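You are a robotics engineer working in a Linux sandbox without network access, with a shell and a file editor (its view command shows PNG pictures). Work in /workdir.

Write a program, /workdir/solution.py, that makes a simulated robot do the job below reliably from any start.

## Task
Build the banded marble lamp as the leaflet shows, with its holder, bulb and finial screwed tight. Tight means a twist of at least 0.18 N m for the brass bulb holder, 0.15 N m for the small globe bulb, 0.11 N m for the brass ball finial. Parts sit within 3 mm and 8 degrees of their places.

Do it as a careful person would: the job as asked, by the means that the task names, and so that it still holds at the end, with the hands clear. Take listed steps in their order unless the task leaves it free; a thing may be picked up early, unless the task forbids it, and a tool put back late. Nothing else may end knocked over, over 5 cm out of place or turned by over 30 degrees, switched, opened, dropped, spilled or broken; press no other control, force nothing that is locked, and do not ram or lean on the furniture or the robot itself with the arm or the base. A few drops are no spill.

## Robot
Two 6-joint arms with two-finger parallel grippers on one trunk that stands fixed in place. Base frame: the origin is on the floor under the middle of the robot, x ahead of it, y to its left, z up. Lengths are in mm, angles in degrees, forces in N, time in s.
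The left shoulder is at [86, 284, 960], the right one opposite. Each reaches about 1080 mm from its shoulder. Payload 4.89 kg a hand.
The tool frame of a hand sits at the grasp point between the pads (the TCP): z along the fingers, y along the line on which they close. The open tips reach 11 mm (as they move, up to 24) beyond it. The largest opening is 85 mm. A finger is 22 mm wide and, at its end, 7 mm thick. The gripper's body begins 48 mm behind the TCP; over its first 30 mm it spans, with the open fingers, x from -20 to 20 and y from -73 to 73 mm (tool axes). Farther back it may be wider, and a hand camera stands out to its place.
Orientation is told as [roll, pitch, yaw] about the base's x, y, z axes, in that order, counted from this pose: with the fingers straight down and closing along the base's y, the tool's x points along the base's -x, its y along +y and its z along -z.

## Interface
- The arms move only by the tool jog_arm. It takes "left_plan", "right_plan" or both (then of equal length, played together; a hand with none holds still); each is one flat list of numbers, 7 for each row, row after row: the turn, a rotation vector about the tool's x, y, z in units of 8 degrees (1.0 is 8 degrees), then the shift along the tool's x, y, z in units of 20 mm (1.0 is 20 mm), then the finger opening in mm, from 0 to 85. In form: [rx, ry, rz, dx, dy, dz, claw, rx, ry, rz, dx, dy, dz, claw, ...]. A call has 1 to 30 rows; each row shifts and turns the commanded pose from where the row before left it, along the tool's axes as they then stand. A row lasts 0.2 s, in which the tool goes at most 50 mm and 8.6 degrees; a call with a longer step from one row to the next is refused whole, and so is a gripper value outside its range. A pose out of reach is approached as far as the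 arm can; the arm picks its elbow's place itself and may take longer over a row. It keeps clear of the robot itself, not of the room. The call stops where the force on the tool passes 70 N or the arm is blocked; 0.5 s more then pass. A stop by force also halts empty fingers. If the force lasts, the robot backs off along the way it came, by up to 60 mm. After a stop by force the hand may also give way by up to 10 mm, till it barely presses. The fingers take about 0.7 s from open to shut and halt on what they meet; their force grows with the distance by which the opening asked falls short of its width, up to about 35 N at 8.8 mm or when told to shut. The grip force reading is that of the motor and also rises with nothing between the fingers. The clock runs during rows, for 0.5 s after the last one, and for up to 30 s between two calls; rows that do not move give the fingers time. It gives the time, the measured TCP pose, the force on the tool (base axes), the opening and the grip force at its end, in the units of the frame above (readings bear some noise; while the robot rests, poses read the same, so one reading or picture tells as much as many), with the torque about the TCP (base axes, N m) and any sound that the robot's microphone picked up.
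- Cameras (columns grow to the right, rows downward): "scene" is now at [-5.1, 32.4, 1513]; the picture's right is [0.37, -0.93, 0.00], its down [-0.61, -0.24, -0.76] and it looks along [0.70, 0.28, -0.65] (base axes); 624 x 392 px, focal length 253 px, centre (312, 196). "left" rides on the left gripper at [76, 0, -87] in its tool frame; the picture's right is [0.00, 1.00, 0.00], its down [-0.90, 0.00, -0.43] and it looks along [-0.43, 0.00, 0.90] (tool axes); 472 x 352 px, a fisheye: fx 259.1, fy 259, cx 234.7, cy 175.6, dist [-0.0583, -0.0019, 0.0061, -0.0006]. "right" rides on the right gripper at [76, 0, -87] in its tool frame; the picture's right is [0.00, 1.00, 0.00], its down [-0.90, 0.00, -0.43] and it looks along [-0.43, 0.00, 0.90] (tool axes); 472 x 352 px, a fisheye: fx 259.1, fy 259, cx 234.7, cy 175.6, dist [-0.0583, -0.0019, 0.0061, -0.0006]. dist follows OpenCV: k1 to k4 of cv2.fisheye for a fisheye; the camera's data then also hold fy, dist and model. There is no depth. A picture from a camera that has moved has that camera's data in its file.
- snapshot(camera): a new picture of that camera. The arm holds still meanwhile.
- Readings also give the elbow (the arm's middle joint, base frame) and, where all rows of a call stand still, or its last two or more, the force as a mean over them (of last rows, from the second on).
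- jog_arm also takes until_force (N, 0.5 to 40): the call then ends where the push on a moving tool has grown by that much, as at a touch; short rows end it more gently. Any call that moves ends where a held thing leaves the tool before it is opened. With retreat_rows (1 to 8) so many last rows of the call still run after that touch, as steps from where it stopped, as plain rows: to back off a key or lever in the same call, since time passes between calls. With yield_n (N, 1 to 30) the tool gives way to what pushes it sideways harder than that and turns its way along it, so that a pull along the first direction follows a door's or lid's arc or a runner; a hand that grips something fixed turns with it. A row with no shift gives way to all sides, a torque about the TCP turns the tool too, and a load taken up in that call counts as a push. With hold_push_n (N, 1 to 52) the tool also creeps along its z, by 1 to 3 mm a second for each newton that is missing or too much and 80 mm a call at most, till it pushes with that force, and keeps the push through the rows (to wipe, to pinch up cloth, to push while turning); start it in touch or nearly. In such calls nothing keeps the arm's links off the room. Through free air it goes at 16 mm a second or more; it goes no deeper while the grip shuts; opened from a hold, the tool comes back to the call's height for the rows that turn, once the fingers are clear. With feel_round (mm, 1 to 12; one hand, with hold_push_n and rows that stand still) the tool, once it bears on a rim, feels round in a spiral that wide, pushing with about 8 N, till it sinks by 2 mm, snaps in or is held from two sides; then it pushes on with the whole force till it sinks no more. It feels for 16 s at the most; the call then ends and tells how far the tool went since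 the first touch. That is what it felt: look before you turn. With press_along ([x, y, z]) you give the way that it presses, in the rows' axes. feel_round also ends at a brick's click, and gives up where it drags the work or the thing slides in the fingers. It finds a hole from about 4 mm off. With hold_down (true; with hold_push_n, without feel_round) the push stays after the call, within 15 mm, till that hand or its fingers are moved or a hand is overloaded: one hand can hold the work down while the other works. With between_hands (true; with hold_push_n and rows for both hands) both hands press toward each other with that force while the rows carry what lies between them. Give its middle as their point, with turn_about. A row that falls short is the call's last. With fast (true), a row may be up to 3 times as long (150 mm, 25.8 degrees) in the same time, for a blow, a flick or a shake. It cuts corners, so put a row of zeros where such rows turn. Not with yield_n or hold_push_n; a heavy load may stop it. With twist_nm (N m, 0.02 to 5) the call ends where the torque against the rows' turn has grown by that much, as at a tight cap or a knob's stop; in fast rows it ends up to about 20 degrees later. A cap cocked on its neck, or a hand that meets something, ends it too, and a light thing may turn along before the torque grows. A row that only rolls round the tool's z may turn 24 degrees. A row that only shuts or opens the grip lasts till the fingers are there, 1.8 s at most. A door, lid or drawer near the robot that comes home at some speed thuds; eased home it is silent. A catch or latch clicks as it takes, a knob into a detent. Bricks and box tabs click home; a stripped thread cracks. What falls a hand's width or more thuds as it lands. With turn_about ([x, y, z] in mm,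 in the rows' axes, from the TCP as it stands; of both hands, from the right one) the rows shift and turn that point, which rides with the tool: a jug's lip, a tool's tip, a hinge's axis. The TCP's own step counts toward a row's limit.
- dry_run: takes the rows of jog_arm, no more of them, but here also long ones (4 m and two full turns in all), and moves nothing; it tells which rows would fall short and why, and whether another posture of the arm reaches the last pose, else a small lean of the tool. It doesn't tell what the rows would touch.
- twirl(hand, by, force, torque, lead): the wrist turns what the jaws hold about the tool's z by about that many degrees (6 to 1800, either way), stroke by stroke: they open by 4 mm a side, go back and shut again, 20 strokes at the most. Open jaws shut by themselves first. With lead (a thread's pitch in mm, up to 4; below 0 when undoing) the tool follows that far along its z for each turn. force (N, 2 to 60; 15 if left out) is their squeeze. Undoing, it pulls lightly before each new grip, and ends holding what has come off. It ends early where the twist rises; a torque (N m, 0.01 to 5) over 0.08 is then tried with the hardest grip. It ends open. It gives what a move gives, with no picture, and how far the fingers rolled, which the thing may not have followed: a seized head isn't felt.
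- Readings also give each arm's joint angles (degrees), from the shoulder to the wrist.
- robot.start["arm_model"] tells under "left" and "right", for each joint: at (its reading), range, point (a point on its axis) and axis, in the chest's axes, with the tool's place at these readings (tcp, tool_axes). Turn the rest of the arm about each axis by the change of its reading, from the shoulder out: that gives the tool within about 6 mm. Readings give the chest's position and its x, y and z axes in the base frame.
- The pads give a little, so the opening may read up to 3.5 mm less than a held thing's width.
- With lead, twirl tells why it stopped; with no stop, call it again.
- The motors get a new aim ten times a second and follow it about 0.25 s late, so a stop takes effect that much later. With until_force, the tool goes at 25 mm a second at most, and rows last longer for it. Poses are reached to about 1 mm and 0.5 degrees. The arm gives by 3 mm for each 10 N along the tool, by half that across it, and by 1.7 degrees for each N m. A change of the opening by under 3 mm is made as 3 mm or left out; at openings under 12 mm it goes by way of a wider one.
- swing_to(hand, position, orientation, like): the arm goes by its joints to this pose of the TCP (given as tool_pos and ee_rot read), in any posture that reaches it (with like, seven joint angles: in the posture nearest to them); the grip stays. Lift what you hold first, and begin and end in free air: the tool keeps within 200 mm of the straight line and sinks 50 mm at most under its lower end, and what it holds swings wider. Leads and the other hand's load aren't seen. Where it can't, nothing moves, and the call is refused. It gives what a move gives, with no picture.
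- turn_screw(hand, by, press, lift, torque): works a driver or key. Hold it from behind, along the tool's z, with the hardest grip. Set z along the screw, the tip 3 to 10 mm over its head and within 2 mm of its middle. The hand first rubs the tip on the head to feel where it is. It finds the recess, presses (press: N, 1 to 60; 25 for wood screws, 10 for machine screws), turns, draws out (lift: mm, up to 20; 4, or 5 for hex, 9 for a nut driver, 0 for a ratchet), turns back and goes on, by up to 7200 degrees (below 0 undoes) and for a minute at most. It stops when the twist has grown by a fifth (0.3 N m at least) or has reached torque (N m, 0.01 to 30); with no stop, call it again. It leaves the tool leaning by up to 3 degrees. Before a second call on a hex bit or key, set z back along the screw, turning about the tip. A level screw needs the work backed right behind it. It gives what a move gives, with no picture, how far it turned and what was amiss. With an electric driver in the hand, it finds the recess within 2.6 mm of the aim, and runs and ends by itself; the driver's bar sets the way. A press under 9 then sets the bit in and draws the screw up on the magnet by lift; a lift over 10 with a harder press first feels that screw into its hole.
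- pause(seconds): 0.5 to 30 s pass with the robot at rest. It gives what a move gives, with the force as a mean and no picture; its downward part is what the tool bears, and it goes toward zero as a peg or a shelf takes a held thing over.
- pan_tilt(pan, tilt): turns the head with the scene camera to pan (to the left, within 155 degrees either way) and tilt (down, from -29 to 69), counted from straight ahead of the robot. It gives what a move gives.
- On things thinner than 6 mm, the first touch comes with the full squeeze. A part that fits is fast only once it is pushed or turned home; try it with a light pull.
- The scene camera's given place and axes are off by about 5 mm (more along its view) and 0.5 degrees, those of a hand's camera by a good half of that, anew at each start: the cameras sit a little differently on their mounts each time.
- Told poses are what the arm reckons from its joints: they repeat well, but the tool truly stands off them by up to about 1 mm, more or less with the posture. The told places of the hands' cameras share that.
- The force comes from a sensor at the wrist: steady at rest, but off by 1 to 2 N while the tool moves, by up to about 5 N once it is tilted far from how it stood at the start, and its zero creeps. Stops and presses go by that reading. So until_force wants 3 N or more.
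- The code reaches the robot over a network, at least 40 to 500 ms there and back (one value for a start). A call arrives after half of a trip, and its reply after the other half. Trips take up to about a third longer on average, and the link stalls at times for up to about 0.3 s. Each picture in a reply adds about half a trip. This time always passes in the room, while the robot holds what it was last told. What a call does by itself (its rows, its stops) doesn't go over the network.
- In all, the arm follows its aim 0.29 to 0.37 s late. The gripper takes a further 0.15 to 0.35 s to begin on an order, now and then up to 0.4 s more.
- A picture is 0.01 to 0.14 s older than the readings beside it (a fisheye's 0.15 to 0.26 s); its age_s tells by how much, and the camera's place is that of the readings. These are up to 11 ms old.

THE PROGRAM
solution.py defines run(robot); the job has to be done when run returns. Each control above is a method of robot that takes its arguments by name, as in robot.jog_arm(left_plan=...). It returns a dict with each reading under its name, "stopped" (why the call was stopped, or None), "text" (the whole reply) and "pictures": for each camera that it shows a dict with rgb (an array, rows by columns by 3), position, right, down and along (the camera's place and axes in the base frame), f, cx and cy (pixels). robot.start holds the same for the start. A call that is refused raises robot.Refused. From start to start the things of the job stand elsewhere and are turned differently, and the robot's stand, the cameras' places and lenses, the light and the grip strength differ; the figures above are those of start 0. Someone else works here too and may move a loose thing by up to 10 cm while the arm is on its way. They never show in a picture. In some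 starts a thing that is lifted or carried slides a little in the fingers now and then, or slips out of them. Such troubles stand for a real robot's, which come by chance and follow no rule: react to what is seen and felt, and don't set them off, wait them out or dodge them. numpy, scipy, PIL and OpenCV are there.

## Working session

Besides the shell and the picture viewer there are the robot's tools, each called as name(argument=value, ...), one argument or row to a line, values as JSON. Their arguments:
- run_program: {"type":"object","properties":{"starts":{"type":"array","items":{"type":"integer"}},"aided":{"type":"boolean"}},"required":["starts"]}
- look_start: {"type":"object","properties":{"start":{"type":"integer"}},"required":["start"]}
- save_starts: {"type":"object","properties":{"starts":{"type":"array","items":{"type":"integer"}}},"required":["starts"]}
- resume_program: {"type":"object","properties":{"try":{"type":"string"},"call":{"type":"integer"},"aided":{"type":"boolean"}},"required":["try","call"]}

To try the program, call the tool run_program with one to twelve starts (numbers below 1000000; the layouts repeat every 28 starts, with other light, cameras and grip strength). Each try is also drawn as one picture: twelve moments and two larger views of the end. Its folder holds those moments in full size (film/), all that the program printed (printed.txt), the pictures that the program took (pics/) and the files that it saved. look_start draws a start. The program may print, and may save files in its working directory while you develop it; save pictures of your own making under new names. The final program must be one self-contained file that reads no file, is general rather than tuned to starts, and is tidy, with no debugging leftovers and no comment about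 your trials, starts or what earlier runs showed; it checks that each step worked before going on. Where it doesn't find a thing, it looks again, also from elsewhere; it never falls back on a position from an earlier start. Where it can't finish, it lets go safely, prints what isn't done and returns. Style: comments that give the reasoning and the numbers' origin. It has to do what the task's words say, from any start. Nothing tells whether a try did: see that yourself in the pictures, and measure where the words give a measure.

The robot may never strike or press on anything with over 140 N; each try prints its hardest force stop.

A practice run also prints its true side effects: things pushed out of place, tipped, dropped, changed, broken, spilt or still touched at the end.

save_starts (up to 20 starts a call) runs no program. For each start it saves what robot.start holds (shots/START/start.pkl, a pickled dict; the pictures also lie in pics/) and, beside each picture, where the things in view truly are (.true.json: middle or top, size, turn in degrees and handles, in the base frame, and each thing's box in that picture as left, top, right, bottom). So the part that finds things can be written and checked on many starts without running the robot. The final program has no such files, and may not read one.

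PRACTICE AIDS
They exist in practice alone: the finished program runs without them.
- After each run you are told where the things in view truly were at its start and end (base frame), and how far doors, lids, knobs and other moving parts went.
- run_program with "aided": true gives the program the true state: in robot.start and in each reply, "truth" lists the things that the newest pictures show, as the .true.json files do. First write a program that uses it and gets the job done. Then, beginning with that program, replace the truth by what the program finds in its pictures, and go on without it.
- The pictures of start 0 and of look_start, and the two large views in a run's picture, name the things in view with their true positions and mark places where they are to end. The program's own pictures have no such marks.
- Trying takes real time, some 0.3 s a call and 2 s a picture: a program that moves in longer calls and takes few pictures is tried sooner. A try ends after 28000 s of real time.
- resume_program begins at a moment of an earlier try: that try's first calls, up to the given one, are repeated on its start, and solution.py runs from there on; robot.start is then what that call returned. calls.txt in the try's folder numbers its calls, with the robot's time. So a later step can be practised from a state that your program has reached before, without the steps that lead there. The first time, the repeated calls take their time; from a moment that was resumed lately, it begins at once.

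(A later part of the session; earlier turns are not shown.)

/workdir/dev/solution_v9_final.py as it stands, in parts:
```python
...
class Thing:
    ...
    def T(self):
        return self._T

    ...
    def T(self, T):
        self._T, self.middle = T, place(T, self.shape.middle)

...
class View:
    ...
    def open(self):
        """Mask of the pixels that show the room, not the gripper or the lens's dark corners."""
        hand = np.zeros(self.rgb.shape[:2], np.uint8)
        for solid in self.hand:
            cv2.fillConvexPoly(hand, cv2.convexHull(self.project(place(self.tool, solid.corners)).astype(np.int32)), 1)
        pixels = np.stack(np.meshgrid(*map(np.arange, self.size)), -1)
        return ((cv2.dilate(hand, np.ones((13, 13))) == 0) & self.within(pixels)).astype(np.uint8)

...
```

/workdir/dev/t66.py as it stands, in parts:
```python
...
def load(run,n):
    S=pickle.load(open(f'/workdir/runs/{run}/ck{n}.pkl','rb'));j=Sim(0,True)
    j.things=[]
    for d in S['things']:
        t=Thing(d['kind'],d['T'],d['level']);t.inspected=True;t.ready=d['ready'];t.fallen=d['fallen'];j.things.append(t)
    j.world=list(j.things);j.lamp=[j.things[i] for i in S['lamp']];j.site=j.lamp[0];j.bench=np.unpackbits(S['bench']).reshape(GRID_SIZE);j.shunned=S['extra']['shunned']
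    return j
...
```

run_program(
  starts=[134,135,136,137,138,139,140,141,142,143,144,145],
)

```text
start 134: the program ran to its end; ended at 1243 s after 349 calls; force stops 0; side effects: none; picture: runs/035_start134/film.png
truly, at the start (base frame, mm): marble lamp foot middle [877.0, 135.0, 821.0], turned 6.0 degrees; short marble block middle [927.0, 6.0, 756.0], turned -122.0 degrees; brass band middle [668.0, 540.0, 761.0], turned -88.0 degrees; thin marble block middle [762.0, 502.0, 746.0], turned -135.0 degrees; brass band middle [671.0, 465.0, 761.0], turned -88.0 degrees; thin marble block middle [946.0, 532.0, 746.0], turned 43.0 degrees; brass band middle [674.0, 390.0, 761.0], turned -88.0 degrees; tall marble block middle [716.0, 665.0, 762.0], turned -49.0 degrees; harp saddle middle [820.0, 394.0, 752.0], turned -33.0 degrees; brass lamp harp middle [660.0, -256.0, 817.0], turned -99.0 degrees; small lampshade middle [924.0, -243.0, 794.0], turned 150.0 degrees; brass bulb holder middle [843.0, 260.0, 755.0], turned 152.0 degrees; small globe bulb middle [648.0, 139.0, 759.0], turned 148.0 degrees; brass ball finial middle [751.0, 250.0, 752.0], turned 62.0 degrees; oak peg board middle [673.0, 415.0, 751.0], turned -88.0 degrees; oak parts stand middle [666.0, -211.0, 755.0], turned -99.0 degrees
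truly, at the end (base frame, mm): marble lamp foot middle [727.0, 9.0, 821.0], turned -6.0 degrees; short marble block middle [727.0, 9.0, 782.0], turned -96.0 degrees; brass band middle [728.0, 10.0, 819.0], turned 84.0 degrees; thin marble block middle [727.0, 10.0, 828.0], turned -7.0 degrees; brass band middle [727.0, 9.0, 801.0], turned -6.0 degrees; thin marble block middle [728.0, 9.0, 810.0], turned -6.0 degrees; brass band middle [728.0, 9.0, 837.0], turned 83.0 degrees; tall marble block middle [727.0, 9.0, 862.0], turned 84.0 degrees; harp saddle middle [727.0, 9.0, 896.0], turned -6.0 degrees; brass lamp harp middle [727.0, 9.0, 955.0], turned 175.0 degrees; small lampshade middle [727.0, 9.0, 960.0], turned -128.0 degrees; brass bulb holder middle [727.0, 9.0, 910.0], turned 53.0 degrees; small globe bulb middle [727.0, 9.0, 944.0], turned -123.0 degrees; brass ball finial middle [727.0, 10.0, 1029.0], turned -48.0 degrees; oak peg board middle [673.0, 415.0, 751.0], turned -88.0 degrees
the lamp is built, and holder, bulb and finial are tight
lamp 14 1243s cpu 61

start 135: the program ran to its end; ended at 1544 s after 442 calls; force stops 0; side effects: none; picture: runs/035_start135/film.png
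truly, at the start (base frame, mm): marble lamp foot middle [878.0, 119.0, 821.0], turned -4.0 degrees; short marble block middle [992.0, 283.0, 756.0], turned 167.0 degrees; brass band middle [702.0, 583.0, 761.0], turned -89.0 degrees; thin marble block middle [884.0, 231.0, 746.0], turned 134.0 degrees; brass band middle [703.0, 508.0, 761.0], turned -89.0 degrees; thin marble block middle [882.0, 469.0, 746.0], turned -48.0 degrees; brass band middle [704.0, 433.0, 761.0], turned -89.0 degrees; tall marble block middle [883.0, 314.0, 762.0], turned 17.0 degrees; harp saddle middle [662.0, 260.0, 752.0], turned -70.0 degrees; brass lamp harp middle [755.0, -107.0, 817.0], turned -117.0 degrees; small lampshade middle [1019.0, -68.0, 794.0], turned 34.0 degrees; brass bulb holder middle [749.0, 191.0, 755.0], turned 167.0 degrees; small globe bulb middle [744.0, 113.0, 759.0], turned 166.0 degrees; brass ball finial middle [1029.0, 141.0, 752.0], turned 54.0 degrees; oak peg board middle [704.0, 458.0, 751.0], turned -89.0 degrees; oak parts stand middle [775.0, -67.0, 755.0], turned -117.0 degrees
truly, at the end (base frame, mm): marble lamp foot middle [787.0, 166.0, 821.0], turned 0.0 degrees; short marble block middle [786.0, 165.0, 782.0], turned -180.0 degrees; brass band middle [787.0, 165.0, 801.0], turned 89.0 degrees; thin marble block middle [787.0, 165.0, 810.0], turned -1.0 degrees; brass band middle [787.0, 166.0, 819.0], turned 89.0 degrees; thin marble block middle [787.0, 166.0, 828.0], turned -91.0 degrees; brass band middle [787.0, 166.0, 837.0], turned -2.0 degrees; tall marble block middle [787.0, 166.0, 862.0], turned -2.0 degrees; harp saddle middle [787.0, 166.0, 895.0], turned 178.0 degrees; brass lamp harp middle [787.0, 165.0, 954.0], turned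 -1.0 degrees; small lampshade middle [788.0, 165.0, 959.0], turned -3.0 degrees; brass bulb holder middle [787.0, 166.0, 909.0], turned -175.0 degrees; small globe bulb middle [787.0, 166.0, 944.0], turned -122.0 degrees; brass ball finial middle [787.0, 165.0, 1028.0], turned 72.0 degrees; oak peg board middle [704.0, 458.0, 751.0], turned -89.0 degrees
the shade has slipped out; looking again
the lamp is built, and holder, bulb and finial are tight
lamp 14 1544s cpu 99

start 136: the program ran to its end; ended at 1329 s after 404 calls; force stops 0; side effects: none; picture: runs/035_start136/film.png
truly, at the start (base frame, mm): marble lamp foot middle [933.0, 248.0, 821.0], turned 13.0 degrees; short marble block middle [750.0, 212.0, 756.0], turned -103.0 degrees; brass band middle [789.0, 616.0, 761.0], turned -91.0 degrees; thin marble block middle [863.0, 369.0, 746.0], turned -21.0 degrees; brass band middle [788.0, 541.0, 761.0], turned -91.0 degrees; thin marble block middle [884.0, 580.0, 746.0], turned -147.0 degrees; brass band middle [787.0, 466.0, 761.0], turned -91.0 degrees; tall marble block middle [916.0, 450.0, 762.0], turned -142.0 degrees; harp saddle middle [910.0, 706.0, 752.0], turned -16.0 degrees; brass lamp harp middle [744.0, -50.0, 817.0], turned -93.0 degrees; small lampshade middle [884.0, -57.0, 794.0], turned -178.0 degrees; brass bulb holder middle [773.0, 286.0, 755.0], turned -147.0 degrees; small globe bulb middle [853.0, 193.0, 758.0], turned 100.0 degrees; brass ball finial middle [1013.0, 107.0, 752.0], turned 153.0 degrees; oak parts stand middle [745.0, -5.0, 755.0], turned -93.0 degrees; oak peg board middle [787.0, 491.0, 751.0], turned -91.0 degrees
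truly, at the end (base frame, mm): marble lamp foot middle [822.0, 196.0, 821.0], turned -3.0 degrees; short marble block middle [823.0, 196.0, 782.0], turned -93.0 degrees; brass band middle [822.0, 196.0, 819.0], turned 87.0 degrees; thin marble block middle [823.0, 196.0, 810.0], turned -4.0 degrees; brass band middle [823.0, 196.0, 801.0], turned 87.0 degrees; thin marble block middle [823.0, 196.0, 828.0], turned 177.0 degrees; brass band middle [822.0, 197.0, 837.0], turned -94.0 degrees; tall marble block middle [823.0, 196.0, 862.0], turned 176.0 degrees; harp saddle middle [822.0, 196.0, 895.0], turned -94.0 degrees; brass lamp harp middle [822.0, 196.0, 954.0], turned -94.0 degrees; small lampshade middle [821.0, 196.0, 959.0], turned -153.0 degrees; brass bulb holder middle [822.0, 196.0, 909.0], turned 143.0 degrees; small globe bulb middle [822.0, 196.0, 944.0], turned -44.0 degrees; brass ball finial middle [822.0, 196.0, 1028.0], turned 31.0 degrees
the lamp is built, and holder, bulb and finial are tight
lamp 14 1329s cpu 71

start 137: the program ran to its end; ended at 2429 s after 732 calls; force stops 0; side effects: none; picture: runs/035_start137/film.png
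truly, at the start (base frame, mm): marble lamp foot middle [809.0, 141.0, 821.0], turned 93.0 degrees; short marble block middle [815.0, 265.0, 756.0], turned 168.0 degrees; brass band middle [668.0, 592.0, 761.0], turned -90.0 degrees; thin marble block middle [842.0, 753.0, 746.0], turned 174.0 degrees; brass band middle [667.0, 517.0, 761.0], turned -90.0 degrees; thin marble block middle [841.0, 472.0, 746.0], turned -54.0 degrees; brass band middle [667.0, 442.0, 761.0], turned -90.0 degrees; tall marble block middle [762.0, 667.0, 762.0], turned -98.0 degrees; harp saddle middle [673.0, 284.0, 758.0], turned -16.0 degrees; brass lamp harp middle [655.0, -124.0, 817.0], turned -90.0 degrees; small lampshade middle [951.0, -103.0, 794.0], turned 136.0 degrees; brass bulb holder middle [851.0, 369.0, 755.0], turned -122.0 degrees; small globe bulb middle [675.0, 25.0, 764.0], turned 35.0 degrees; brass ball finial middle [791.0, -298.0, 752.0], turned -15.0 degrees; oak parts stand middle [654.0, -79.0, 755.0], turned -90.0 degrees; oak peg board middle [667.0, 467.0, 751.0], turned -90.0 degrees
truly, at the end (base frame, mm): marble lamp foot middle [808.0, 141.0, 821.0], turned 92.0 degrees; short marble block middle [808.0, 141.0, 782.0], turned -178.0 degrees; brass band middle [808.0, 141.0, 819.0], turned 91.0 degrees; thin marble block middle [808.0, 141.0, 810.0], turned 1.0 degrees; brass band middle [808.0, 141.0, 837.0], turned -178.0 degrees; thin marble block middle [808.0, 141.0, 828.0], turned -89.0 degrees; brass band middle [808.0, 141.0, 801.0], turned -87.0 degrees; tall marble block middle [808.0, 141.0, 862.0], turned -178.0 degrees; harp saddle middle [808.0, 141.0, 896.0], turned 2.0 degrees; brass lamp harp middle [620.0, -153.0, 815.0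], turned -8.0 degrees; small lampshade middle [949.0, -32.0, 794.0], turned 139.0 degrees; brass bulb holder middle [808.0, 141.0, 909.0], turned -148.0 degrees; small globe bulb middle [808.0, 141.0, 944.0], turned 63.0 degrees; brass ball finial middle [659.0, -230.0, 760.0], turned -142.0 degrees; oak peg board middle [667.0, 467.0, 751.0], turned -90.0 degrees
the band has slipped out; looking again
the harp has slipped out; looking again
no harp is to be seen; looking again
no harp is to be seen; looking again
no harp is to be seen; looking again
no harp is to be seen; looking again
no harp is to be seen; looking again
no harp is to be seen; looking again
no harp is to be seen; looking again
not fitted: harp, shade, finial
lamp 11 2429s cpu 419

start 138: the program ran to its end; ended at 1704 s after 521 calls; force stops 0; side effects: none; picture: runs/035_start138/film.png
truly, at the start (base frame, mm): marble lamp foot middle [750.0, 174.0, 821.0], turned 153.0 degrees; short marble block middle [917.0, 367.0, 756.0], turned 80.0 degrees; brass band middle [652.0, 570.0, 761.0], turned -87.0 degrees; thin marble block middle [826.0, 464.0, 746.0], turned -127.0 degrees; brass band middle [655.0, 495.0, 761.0], turned -87.0 degrees; thin marble block middle [728.0, 701.0, 746.0], turned 122.0 degrees; brass band middle [659.0, 420.0, 761.0], turned -87.0 degrees; tall marble block middle [910.0, 514.0, 762.0], turned -156.0 degrees; harp saddle middle [918.0, 156.0, 752.0], turned -161.0 degrees; brass lamp harp middle [675.0, -207.0, 817.0], turned -92.0 degrees; small lampshade middle [824.0, -163.0, 794.0], turned 89.0 degrees; brass bulb holder middle [760.0, -8.0, 755.0], turned -161.0 degrees; small globe bulb middle [874.0, -32.0, 759.0],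 turned 22.0 degrees; brass ball finial middle [759.0, 311.0, 752.0], turned 25.0 degrees; oak peg board middle [658.0, 445.0, 751.0], turned -87.0 degrees; oak parts stand middle [675.0, -162.0, 755.0], turned -92.0 degrees
truly, at the end (base frame, mm): marble lamp foot middle [706.0, 37.0, 821.0], turned -180.0 degrees; short marble block middle [706.0, 37.0, 782.0], turned -90.0 degrees; brass band middle [706.0, 37.0, 819.0], turned 0.0 degrees; thin marble block middle [706.0, 37.0, 810.0], turned 179.0 degrees; brass band middle [706.0, 37.0, 801.0], turned 90.0 degrees; thin marble block middle [706.0, 37.0, 828.0], turned -91.0 degrees; brass band middle [706.0, 37.0, 837.0], turned -1.0 degrees; tall marble block middle [706.0, 37.0, 862.0], turned 179.0 degrees; harp saddle middle [706.0, 37.0, 896.0], turned 180.0 degrees; brass lamp harp middle [706.0, 37.0, 955.0], turned -180.0 degrees; small lampshade middle [706.0, 37.0, 959.0], turned 119.0 degrees; brass bulb holder middle [706.0, 37.0, 910.0], turned -162.0 degrees; small globe bulb middle [706.0, 37.0, 944.0], turned -45.0 degrees; brass ball finial middle [706.0, 37.0, 1028.0], turned 170.0 degrees; oak peg board middle [658.0, 445.0, 751.0], turned -87.0 degrees
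the shade has slipped out; looking again
the finial does not go on; looking again
the finial is not seen where it was; looking again
the lamp is built, and holder, bulb and finial are tight
lamp 14 1704s cpu 118

start 139: the program ran to its end; ended at 1321 s after 406 calls; force stops 0; side effects: none; picture: runs/035_start139/film.png
truly, at the start (base frame, mm): marble lamp foot middle [846.0, 239.0, 821.0], turned 135.0 degrees; short marble block middle [676.0, 201.0, 756.0], turned 33.0 degrees; brass band middle [675.0, 556.0, 761.0], turned -85.0 degrees; thin marble block middle [809.0, 528.0, 746.0], turned 168.0 degrees; brass band middle [682.0, 482.0, 761.0], turned -85.0 degrees; thin marble block middle [918.0, 519.0, 746.0], turned -85.0 degrees; brass band middle [688.0, 407.0, 761.0], turned -85.0 degrees; tall marble block middle [884.0, 418.0, 762.0], turned -92.0 degrees; harp saddle middle [690.0, 282.0, 762.0], turned -6.0 degrees; brass lamp harp middle [665.0, -225.0, 817.0], turned -109.0 degrees; small lampshade middle [920.0, 44.0, 794.0], turned 4.0 degrees; brass bulb holder middle [865.0, -124.0, 755.0], turned -47.0 degrees; small globe bulb middle [742.0, 96.0, 759.0], turned 124.0 degrees; brass ball finial middle [772.0, -10.0, 752.0], turned -11.0 degrees; oak parts stand middle [678.0, -182.0, 755.0], turned -109.0 degrees; oak peg board middle [686.0, 432.0, 751.0], turned -85.0 degrees
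truly, at the end (base frame, mm): marble lamp foot middle [741.0, 49.0, 821.0], turned 180.0 degrees; short marble block middle [742.0, 48.0, 782.0], turned 0.0 degrees; brass band middle [741.0, 49.0, 819.0], turned 0.0 degrees; thin marble block middle [741.0, 49.0, 810.0], turned 89.0 degrees; brass band middle [742.0, 49.0, 801.0], turned 90.0 degrees; thin marble block middle [741.0, 49.0, 828.0], turned 89.0 degrees; brass band middle [741.0, 49.0, 837.0], turned 88.0 degrees; tall marble block middle [742.0, 49.0, 862.0], turned 89.0 degrees; harp saddle middle [741.0, 49.0, 896.0], turned 179.0 degrees; brass lamp harp middle [741.0, 48.0, 955.0], turned -1.0 degrees; small lampshade middle [741.0, 48.0, 960.0], turned -2.0 degrees; brass bulb holder middle [741.0, 49.0, 910.0], turned 139.0 degrees; small globe bulb middle [741.0, 49.0, 944.0], turned -115.0 degrees; brass ball finial middle [741.0, 48.0, 1028.0], turned -94.0 degrees; oak peg board middle [686.0, 432.0, 751.0], turned -85.0 degrees
the finial is not seen where it was; looking again
the lamp is built, and holder, bulb and finial are tight
lamp 14 1321s cpu 92

start 140: the program ran to its end; ended at 1507 s after 442 calls; force stops 0; side effects: none; picture: runs/035_start140/film.png
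truly, at the start (base frame, mm): marble lamp foot middle [953.0, 3.0, 821.0], turned -90.0 degrees; short marble block middle [904.0, 267.0, 756.0], turned -154.0 degrees; brass band middle [657.0, 520.0, 761.0], turned -91.0 degrees; thin marble block middle [823.0, 638.0, 746.0], turned -10.0 degrees; brass band middle [656.0, 445.0, 761.0], turned -91.0 degrees; thin marble block middle [742.0, 193.0, 746.0], turned 26.0 degrees; brass band middle [655.0, 370.0, 761.0], turned -91.0 degrees; tall marble block middle [912.0, 435.0, 762.0], turned 153.0 degrees; harp saddle middle [770.0, 358.0, 752.0], turned 90.0 degrees; brass lamp harp middle [680.0, -182.0, 817.0], turned -85.0 degrees; small lampshade middle [853.0, -196.0, 794.0], turned 110.0 degrees; brass bulb holder middle [671.0, 26.0, 755.0], turned 39.0 degrees; small globe bulb middle [799.0, -14.0, 759.0], turned -83.0 degrees; brass ball finial middle [839.0, 190.0, 752.0], turned 123.0 degrees; oak peg board middle [655.0, 395.0, 751.0], turned -91.0 degrees; oak parts stand middle [675.0, -137.0, 755.0], turned -85.0 degrees
truly, at the end (base frame, mm): marble lamp foot middle [694.0, 60.0, 821.0], turned -89.0 degrees; short marble block middle [694.0, 60.0, 782.0], turned -180.0 degrees; brass band middle [694.0, 60.0, 801.0], turned 0.0 degrees; thin marble block middle [694.0, 60.0, 810.0], turned 180.0 degrees; brass band middle [694.0, 60.0, 819.0], turned -1.0 degrees; thin marble block middle [694.0, 60.0, 828.0], turned 0.0 degrees; brass band middle [694.0, 60.0, 837.0], turned 0.0 degrees; tall marble block middle [694.0, 60.0, 862.0], turned 92.0 degrees; harp saddle middle [694.0, 60.0, 896.0], turned 0.0 degrees; brass lamp harp middle [694.0, 60.0, 955.0], turned 1.0 degrees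; small lampshade middle [694.0, 60.0, 959.0], turned -123.0 degrees; brass bulb holder middle [694.0, 60.0, 910.0], turned -148.0 degrees; small globe bulb middle [694.0, 60.0, 944.0], turned -157.0 degrees; brass ball finial middle [694.0, 61.0, 1028.0], turned 100.0 degrees; oak peg board middle [655.0, 395.0, 751.0], turned -91.0 degrees
the foot did not meet the bench where it should; looking again
the fingers shut to 0.0 mm on the thin block; looking again
the lamp is built, and holder, bulb and finial are tight
lamp 14 1506s cpu 82

start 141: the program ran to its end; ended at 1490 s after 463 calls; force stops 0; side effects: none; picture: runs/035_start141/film.png
truly, at the start (base frame, mm): marble lamp foot middle [844.0, 147.0, 821.0], turned -90.0 degrees; short marble block middle [952.0, 349.0, 756.0], turned -82.0 degrees; brass band middle [649.0, 577.0, 761.0], turned -90.0 degrees; thin marble block middle [887.0, 276.0, 746.0], turned -96.0 degrees; brass band middle [649.0, 502.0, 761.0], turned -90.0 degrees; thin marble block middle [781.0, 299.0, 746.0], turned -179.0 degrees; brass band middle [649.0, 427.0, 761.0], turned -90.0 degrees; tall marble block middle [911.0, 578.0, 762.0], turned 12.0 degrees; harp saddle middle [864.0, 252.0, 759.0], turned 141.0 degrees; brass lamp harp middle [764.0, -254.0, 817.0], turned -77.0 degrees; small lampshade middle [1017.0, 22.0, 794.0], turned 68.0 degrees; brass bulb holder middle [720.0, 180.0, 755.0], turned -73.0 degrees; small globe bulb middle [692.0, -26.0, 759.0], turned 154.0 degrees; brass ball finial middle [657.0, 164.0, 752.0], turned -141.0 degrees; oak peg board middle [649.0, 452.0, 751.0], turned -90.0 degrees; oak parts stand middle [753.0, -210.0, 755.0], turned -77.0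 degrees
truly, at the end (base frame, mm): marble lamp foot middle [731.0, 13.0, 821.0], turned -90.0 degrees; short marble block middle [731.0, 13.0, 782.0], turned -90.0 degrees; brass band middle [731.0, 13.0, 837.0], turned 90.0 degrees; thin marble block middle [730.0, 12.0, 828.0], turned 91.0 degrees; brass band middle [731.0, 12.0, 801.0], turned -89.0 degrees; thin marble block middle [731.0, 12.0, 810.0], turned 0.0 degrees; brass band middle [731.0, 13.0, 819.0], turned -90.0 degrees; tall marble block middle [731.0, 13.0, 862.0], turned 1.0 degrees; harp saddle middle [730.0, 13.0, 896.0], turned 1.0 degrees; brass lamp harp middle [730.0, 13.0, 955.0], turned -179.0 degrees; small lampshade middle [730.0, 13.0, 960.0], turned 179.0 degrees; brass bulb holder middle [731.0, 13.0, 910.0], turned -135.0 degrees; small globe bulb middle [731.0, 13.0, 944.0], turned 167.0 degrees; brass ball finial middle [730.0, 14.0, 1029.0], turned -35.0 degrees; oak peg board middle [649.0, 452.0, 751.0], turned -90.0 degrees
the shade is not seen where it was; looking again
the shade has slipped out; looking again
the lamp is built, and holder, bulb and finial are tight
lamp 14 1490s cpu 103

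start 142: the program ran to its end; ended at 1290 s after 355 calls; force stops 0; side effects: none; picture: runs/035_start142/film.png
truly, at the start (base frame, mm): marble lamp foot middle [876.0, 189.0, 821.0], turned 89.0 degrees; short marble block middle [810.0, 312.0, 756.0], turned 10.0 degrees; brass band middle [701.0, 543.0, 761.0], turned -88.0 degrees; thin marble block middle [858.0, 619.0, 746.0], turned 13.0 degrees; brass band middle [704.0, 468.0, 761.0], turned -88.0 degrees; thin marble block middle [726.0, 638.0, 746.0], turned -74.0 degrees; brass band middle [707.0, 393.0, 761.0], turned -88.0 degrees; tall marble block middle [801.0, 529.0, 762.0], turned -63.0 degrees; harp saddle middle [916.0, 505.0, 752.0], turned -93.0 degrees; brass lamp harp middle [810.0, -239.0, 817.0], turned -90.0 degrees; small lampshade middle [978.0, -125.0, 794.0], turned -98.0 degrees; brass bulb holder middle [767.0, -63.0, 755.0], turned 175.0 degrees; small globe bulb middle [718.0, 101.0, 759.0], turned 63.0 degrees; brass ball finial middle [948.0, 85.0, 752.0], turned -103.0 degrees; oak peg board middle [706.0, 418.0, 751.0], turned -88.0 degrees; oak parts stand middle [809.0, -194.0, 755.0], turned -90.0 degrees
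truly, at the end (base frame, mm): marble lamp foot middle [729.0, -12.0, 821.0], turned 88.0 degrees; short marble block middle [729.0, -12.0, 782.0], turned -2.0 degrees; brass band middle [728.0, -12.0, 819.0], turned -3.0 degrees; thin marble block middle [728.0, -12.0, 828.0], turned -2.0 degrees; brass band middle [729.0, -13.0, 801.0], turned -2.0 degrees; thin marble block middle [729.0, -12.0, 810.0], turned -93.0 degrees; brass band middle [729.0, -12.0, 837.0], turned 88.0 degrees; tall marble block middle [729.0, -12.0, 862.0], turned 88.0 degrees; harp saddle middle [729.0, -12.0, 896.0], turned -2.0 degrees; brass lamp harp middle [729.0, -12.0, 955.0], turned 179.0 degrees; small lampshade middle [729.0, -12.0, 960.0], turned -61.0 degrees; brass bulb holder middle [729.0, -12.0, 910.0], turned 12.0 degrees; small globe bulb middle [729.0, -12.0, 944.0], turned 34.0 degrees; brass ball finial middle [729.0, -12.0, 1029.0], turned 132.0 degrees; oak peg board middle [706.0, 418.0, 751.0], turned -88.0 degrees
the lamp is built, and holder, bulb and finial are tight
lamp 14 1290s cpu 66

start 143: the program ran to its end; ended at 1357 s after 422 calls; force stops 0; side effects: none; picture: runs/035_start143/film.png
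truly, at the start (base frame, mm): marble lamp foot middle [859.0, 161.0, 821.0], turned -88.0 degrees; short marble block middle [952.0, 434.0, 756.0], turned -80.0 degrees; brass band middle [713.0, 594.0, 761.0], turned -86.0 degrees; thin marble block middle [820.0, 423.0, 746.0], turned -95.0 degrees; brass band middle [719.0, 519.0, 761.0], turned -86.0 degrees; thin marble block middle [831.0, 567.0, 746.0], turned 108.0 degrees; brass band middle [724.0, 444.0, 761.0], turned -86.0 degrees; tall marble block middle [911.0, 312.0, 762.0], turned 131.0 degrees; harp saddle middle [829.0, 428.0, 764.0], turned -33.0 degrees; brass lamp harp middle [740.0, -286.0, 817.0], turned -92.0 degrees; small lampshade middle [884.0, -19.0, 794.0], turned -58.0 degrees; brass bulb holder middle [718.0, 132.0, 755.0], turned 110.0 degrees; small globe bulb middle [703.0, -127.0, 759.0], turned -84.0 degrees; brass ball finial middle [875.0, -159.0, 752.0], turned 70.0 degrees; oak peg board middle [722.0, 469.0, 751.0], turned -86.0 degrees; oak parts stand middle [740.0, -241.0, 755.0], turned -92.0 degrees
truly, at the end (base frame, mm): marble lamp foot middle [730.0, -12.0, 821.0], turned -90.0 degrees; short marble block middle [729.0, -12.0, 782.0], turned -90.0 degrees; brass band middle [730.0, -12.0, 801.0], turned 90.0 degrees; thin marble block middle [730.0, -12.0, 828.0], turned 90.0 degrees; brass band middle [729.0, -12.0, 819.0], turned 0.0 degrees; thin marble block middle [730.0, -12.0, 810.0], turned 90.0 degrees; brass band middle [730.0, -12.0, 837.0], turned -1.0 degrees; tall marble block middle [729.0, -12.0, 862.0], turned 90.0 degrees; harp saddle middle [729.0, -12.0, 896.0], turned -180.0 degrees; brass lamp harp middle [730.0, -13.0, 955.0],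 turned -180.0 degrees; small lampshade middle [730.0, -13.0, 960.0], turned -60.0 degrees; brass bulb holder middle [730.0, -12.0, 910.0], turned 84.0 degrees; small globe bulb middle [730.0, -12.0, 944.0], turned -112.0 degrees; brass ball finial middle [730.0, -14.0, 1029.0], turned -123.0 degrees; oak peg board middle [722.0, 469.0, 751.0], turned -86.0 degrees
the fingers shut to 0.0 mm on the thin block; looking again
the lamp is built, and holder, bulb and finial are tight
lamp 14 1357s cpu 78

start 144: the program ran to its end; ended at 1658 s after 483 calls; force stops 0; side effects: none; picture: runs/035_start144/film.png
truly, at the start (base frame, mm): marble lamp foot middle [891.0, 230.0, 821.0], turned 2.0 degrees; short marble block middle [790.0, 538.0, 756.0], turned 176.0 degrees; brass band middle [653.0, 668.0, 761.0], turned -83.0 degrees; thin marble block middle [868.0, 335.0, 746.0], turned -173.0 degrees; brass band middle [662.0, 594.0, 761.0], turned -83.0 degrees; thin marble block middle [856.0, 693.0, 746.0], turned -121.0 degrees; brass band middle [671.0, 519.0, 761.0], turned -83.0 degrees; tall marble block middle [767.0, 449.0, 762.0], turned -15.0 degrees; harp saddle middle [839.0, 699.0, 764.0], turned 88.0 degrees; brass lamp harp middle [719.0, -166.0, 817.0], turned -68.0 degrees; small lampshade middle [979.0, -6.0, 794.0], turned -11.0 degrees; brass bulb holder middle [696.0, 322.0, 755.0], turned -123.0 degrees; small globe bulb middle [744.0, 146.0, 759.0], turned 92.0 degrees; brass ball finial middle [719.0, 243.0, 752.0], turned 159.0 degrees; oak parts stand middle [701.0, -125.0, 755.0], turned -68.0 degrees; oak peg board middle [668.0, 544.0, 751.0], turned -83.0 degrees
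truly, at the end (base frame, mm): marble lamp foot middle [745.0, 108.0, 821.0], turned 1.0 degrees; short marble block middle [744.0, 107.0, 782.0], turned 0.0 degrees; brass band middle [745.0, 108.0, 801.0], turned 90.0 degrees; thin marble block middle [745.0, 108.0, 810.0], turned 0.0 degrees; brass band middle [745.0, 108.0, 837.0], turned 90.0 degrees; thin marble block middle [745.0, 107.0, 828.0], turned -180.0 degrees; brass band middle [745.0, 107.0, 819.0], turned 0.0 degrees; tall marble block middle [745.0, 108.0, 862.0], turned -90.0 degrees; harp saddle middle [745.0, 108.0, 896.0], turned -180.0 degrees; brass lamp harp middle [745.0, 107.0, 955.0], turned 1.0 degrees; small lampshade middle [744.0, 108.0, 960.0], turned -61.0 degrees; brass bulb holder middle [745.0, 108.0, 910.0], turned -144.0 degrees; small globe bulb middle [745.0, 108.0, 944.0], turned -88.0 degrees; brass ball finial middle [745.0, 107.0, 1029.0], turned 7.0 degrees; oak peg board middle [668.0, 544.0, 751.0], turned -83.0 degrees
the shade has slipped out; looking again
the left arm finds no free way; looking again
the lamp is built, and holder, bulb and finial are tight
lamp 14 1658s cpu 114

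start 145: the program ran to its end; ended at 1392 s after 403 calls; force stops 0; side effects: none; picture: runs/035_start145/film.png
truly, at the start (base frame, mm): marble lamp foot middle [858.0, 110.0, 821.0], turned -58.0 degrees; short marble block middle [785.0, 271.0, 756.0], turned -14.0 degrees; brass band middle [664.0, 476.0, 761.0], turned -87.0 degrees; thin marble block middle [764.0, 505.0, 746.0], turned -157.0 degrees; brass band middle [668.0, 401.0, 761.0], turned -87.0 degrees; thin marble block middle [811.0, 419.0, 746.0], turned -79.0 degrees; brass band middle [671.0, 326.0, 761.0], turned -87.0 degrees; tall marble block middle [843.0, 654.0, 762.0], turned -155.0 degrees; harp saddle middle [687.0, 195.0, 762.0], turned 146.0 degrees; brass lamp harp middle [656.0, -262.0, 817.0], turned -89.0 degrees; small lampshade middle [933.0, -115.0, 794.0], turned -37.0 degrees; brass bulb holder middle [748.0, -24.0, 755.0], turned -80.0 degrees; small globe bulb middle [747.0, 80.0, 759.0], turned 12.0 degrees; brass ball finial middle [782.0, -265.0, 752.0], turned 175.0 degrees; oak peg board middle [670.0, 351.0, 751.0], turned -87.0 degrees; oak parts stand middle [654.0, -217.0, 755.0], turned -89.0 degrees
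truly, at the end (base frame, mm): marble lamp foot middle [726.0, -4.0, 821.0], turned -91.0 degrees; short marble block middle [726.0, -4.0, 782.0], turned 179.0 degrees; brass band middle [726.0, -4.0, 801.0], turned 89.0 degrees; thin marble block middle [726.0, -4.0, 810.0], turned 89.0 degrees; brass band middle [726.0, -3.0, 837.0], turned 89.0 degrees; thin marble block middle [726.0, -3.0, 828.0], turned -2.0 degrees; brass band middle [727.0, -3.0, 819.0], turned -1.0 degrees; tall marble block middle [726.0, -3.0, 862.0], turned 179.0 degrees; harp saddle middle [726.0, -3.0, 896.0], turned 0.0 degrees; brass lamp harp middle [726.0, -3.0, 955.0], turned -180.0 degrees; small lampshade middle [726.0, -4.0, 960.0], turned -62.0 degrees; brass bulb holder middle [726.0, -4.0, 910.0], turned 52.0 degrees; small globe bulb middle [726.0, -4.0, 944.0], turned 90.0 degrees; brass ball finial middle [726.0, -3.0, 1028.0], turned -103.0 degrees; oak peg board middle [670.0, 351.0, 751.0], turned -87.0 degrees
the thin block has slipped out; looking again
the lamp is built, and holder, bulb and finial are tight
lamp 14 1392s cpu 71
```

```bash
cd /workdir; n=$(grep -n "PICK harp" runs/035_start137/log.txt | head -1 | cut -d: -f1); sed -n "$((n-2)),$((n+16))p" runs/035_start137/log.txt | cut -c1-250; grep -n "SURVEY\|HUNT" runs/035_start137/log.txt | cut -c1-90; cat dev/lk.py; python3 - <<'E'
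import pickle,glob,numpy as np
np.set_printoptions(precision=1,suppress=True)
for f in sorted(glob.glob('runs/035_start137/ck*.pkl'),key=lambda f:int(f.split('ck')[1][:-4]))[-10:]:
    S=pickle.load(open(f,'rb'))
    print(S['n'],[(t['kind'],t['T'][:3,3],round(np.degrees(np.arctan2(t['T'][1,0],t['T'][0,0])))) for t in S['things'] if t['kind'] in('stand','harp')],[(k,T[:3,3]) for k,T,_ in S['lost']])
E
```

```text
[322 986s]   confirm foot 11 moved [-0.6 -0.6  0. ] [ 0.   0.  -1.1] sup 0.67  
[322 986s] CKPT 11  cpu 69
[322 986s] PICK harp left lean 1 w 21 [ 654.8 -124.8  817.6]
[323 994s]     jog_a l 29  [655.8, -119.8, 932.2] [1.5, 13.3, 114.7] F [-0.3, -1.0, 1.8] T [0.14, -0.03, 0.05] w 35.6  
[324 994s]     look
[324 994s]   confirm harp 1 moved [0.5 1.7 0.1] [ 1.1 -0.2  0.4] sup 0.77  
[325 996s]     jog_a l 8 {'until_force': 5.0} [655.1, -121.1, 894.3] [0.9, 11.8, 115.5] F [-0.4, -0.9, 1.5] T [0.11, -0.05, 0.04] w 35.6  
[326 998s]     jog_a l 4 {'until_force': 5.0} [654.0, -122.3, 876.7] [1.0, 12.3, 115.5] F [0.1, -0.9, 1.6] T [0.11, 0.02, 0.03] w 35.6  
[327 1000s]     jog_a l 3  [654.0, -122.3, 876.8] [1.0, 12.3, 115.5] F [0.3, -0.6, 1.7] T [0.09, 0.05, 0.02] w 21.6  
[328 1001s]     jog_a l 5 {'until_force': 9} [654.1, -122.3, 898.8] [1.0, 12.3, 115.5] F [0.1, -1.2, 0.1] T [0.12, 0.03, 0.01] w 21.6  
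[329 1003s]     jog_a l 4  [653.7, -122.1, 931.2] [1.0, 12.3, 115.5] F [0.0, -0.6, 0.8] T [0.04, 0.02, 0.02] w 0.0 stopped in row 4 (left hand): the held thing left the tool; the commanded p 
[329 1003s] TROUBLE the harp has slipped out
[329 1003s] CKPT 11  cpu 69
[330 1004s]     jog_a l 3  [653.8, -122.1, 931.0] [1.0, 12.3, 115.5] F [0.1, -0.7, 1.0] T [0.07, 0.02, 0.02] w 24.0  
[331 1011s]     jog_a l 30  [699.9, 660.3, 1039.5] [0.1, -0.1, 0.1] F [0.6, -0.3, 0.2] T [0.0, 0.08, 0.01] w 24.0  
[332 1014s]     jog_a l 3  [699.9, 660.3, 1039.5] [0.1, -0.1, 0.2] F [0.3, -0.6, 0.5] T [0.04, 0.04, 0.01] w 85.2  
[333 1014s]     look
[334 1017s]     jog_a l 13  [800.2, 619.7, 1040.3] [-0.2, -10.3, -70.1] F [-0.5, -0.7, 1.0] T [0.08, -0.06, 0.03] w 85.2  
[335 1017s]     look
30:[28 60s] SURVEY missing [] [('leaflet', np.float64(0.74)), ('peg board', np.float64(0.7
185:[144 367s] HUNTING band
193:[151 394s] HUNT band (array([726.8, 432.5, 748.2]), array([ 0. , -0.2,  1. ]), np.floa
194:[151 394s] SURVEY missing [] [('foot', np.float64(0.74)), ('short block', np.float64(0
488:[358 1065s] HUNTING harp
506:[374 1132s] HUNT harp not found
507:[374 1132s] SURVEY missing ['harp'] [('foot', np.float64(0.74)), ('short block', np.fl
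539:[402 1212s] HUNTING harp
563:[424 1300s] HUNT harp not found
564:[424 1300s] SURVEY missing ['harp'] [('foot', np.float64(0.74)), ('short block', np.fl
595:[451 1378s] HUNTING harp
627:[481 1494s] HUNT harp not found
628:[481 1494s] SURVEY missing ['harp'] [('foot', np.float64(0.74)), ('short block', np.fl
660:[509 1579s] HUNTING harp
697:[544 1721s] HUNT harp not found
698:[544 1721s] SURVEY missing ['harp'] [('foot', np.float64(0.74)), ('short block', np.fl
729:[571 1806s] HUNTING harp
766:[606 1947s] HUNT harp not found
767:[606 1947s] SURVEY missing ['harp'] [('foot', np.float64(0.74)), ('short block', np.fl
798:[633 2032s] HUNTING harp
835:[668 2172s] HUNT harp not found
836:[668 2172s] SURVEY missing ['harp'] [('foot', np.float64(0.74)), ('short block', np.fl
867:[695 2259s] HUNTING harp
904:[730 2397s] HUNT harp not found
905:[730 2397s] SURVEY missing ['harp'] [('foot', np.float64(0.74)), ('short block', np.fl
"""lk.py run n1 n2 ... [-k zoom] [-b kind:radius] [-raw]: overlays of logged looks"""
from dv import *
def looks_of(run):
    f=open(glob.glob(f'/workdir/runs/{run}*/looks.pkl')[0] if '_' not in run else f'/workdir/runs/{run}/looks.pkl','rb');o=[]
    while True:
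        try:o.append(pickle.load(f))
        except EOFError:return o
def view_of(L):
    m=Mount();m.correct(L['arms'][L['side']][0])
    return View(dict(L['cam'],rgb=cv2.imdecode(L['jpg'],1)),L['side'],L['tool'],L['opening'],m)
def things_of(L): return [Thing(d['kind'],d['T'],d['level']) for d in L['things']]
if __name__=='__main__':
    a=sys.argv[1:];k=1;box=None;raw='-raw' in a;a=[x for x in a if x!='-raw'];cols=None
    if '-k' in a:i=a.index('-k');k=float(a[i+1]);del a[i:i+2]
    if '-c' in a:i=a.index('-c');cols=int(a[i+1]);del a[i:i+2]
    if '-b' in a:i=a.index('-b');box=a[i+1].split(':');del a[i:i+2]
    ims=[]
    for x in a:
        if '_' in x: LL={L['n']:L for L in looks_of(x)};r=x;continue
        L=LL[int(x)];v=view_of(L);TH=things_of(L);b=None
        if box:
            c=place(v.tool,[0,0,15]) if box[0]=='tcp' else min([t.middle for t in TH if t.kind.startswith(box[0])],key=lambda p:np.linalg.norm(p-v.tool[:3,3]))
            b=(c,float(box[1]))
        ims.append(label(overlay(v,[] if raw else TH,k,b),f'{r[-7:]} {x}'))
    grid(ims,cols or max(1,min(len(ims),int(1900/ims[0].shape[1]))))
303 [('stand', array([653.6, -79.1, 740. ]), -90), ('harp', array([ 653.4, -125.7,  752.6]), -90)] [('saddle', array([808.6, 141.2, 884. ]))]
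322 [('stand', array([653.6, -79.1, 740. ]), -90), ('harp', array([ 653.4, -125.7,  752.6]), -90)] [('saddle', array([808.6, 141.2, 884. ]))]
329 [('stand', array([653.6, -79.1, 740. ]), -90), ('harp', array([ 652.6, -124.6,  807.2]), -90)] [('saddle', array([808.6, 141.2, 884. ]))]
374 [('stand', array([653.6, -79.1, 740. ]), -90)] [('harp', array([ 652.6, -124.6,  807.2]))]
424 [('stand', array([653.7, -79. , 740. ]), -90)] [('harp', array([ 652.6, -124.6,  807.2]))]
481 [('stand', array([654. , -80.2, 740. ]), -88)] [('harp', array([ 652.6, -124.6,  807.2]))]
544 [('stand', array([653.9, -80.1, 740. ]), -88)] [('harp', array([ 652.6, -124.6,  807.2]))]
606 [('stand', array([653.8, -80.2, 740. ]), -88)] [('harp', array([ 652.6, -124.6,  807.2]))]
668 [('stand', array([653.9, -79.9, 740. ]), -88)] [('harp', array([ 652.6, -124.6,  807.2]))]
730 [('stand', array([654., -80., 740.]), -89)] [('harp', array([ 652.6, -124.6,  807.2]))]
```

```bash
cd /workdir; grep -n "look" runs/035_start137/log.txt | awk -F'[][ ]' '$2>355 && $2<376{printf "%s ",$2}'; cd dev; python3 lk.py 035_start137 $(grep "look" ../runs/035_start137/log.txt | awk -F'[][ ]' '$2>349 && $2<376{printf "%s ",$2}' | cut -d' ' -f1-9) -raw -c 3
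```

```text
356 358 360 362 364 366 370 374 
```

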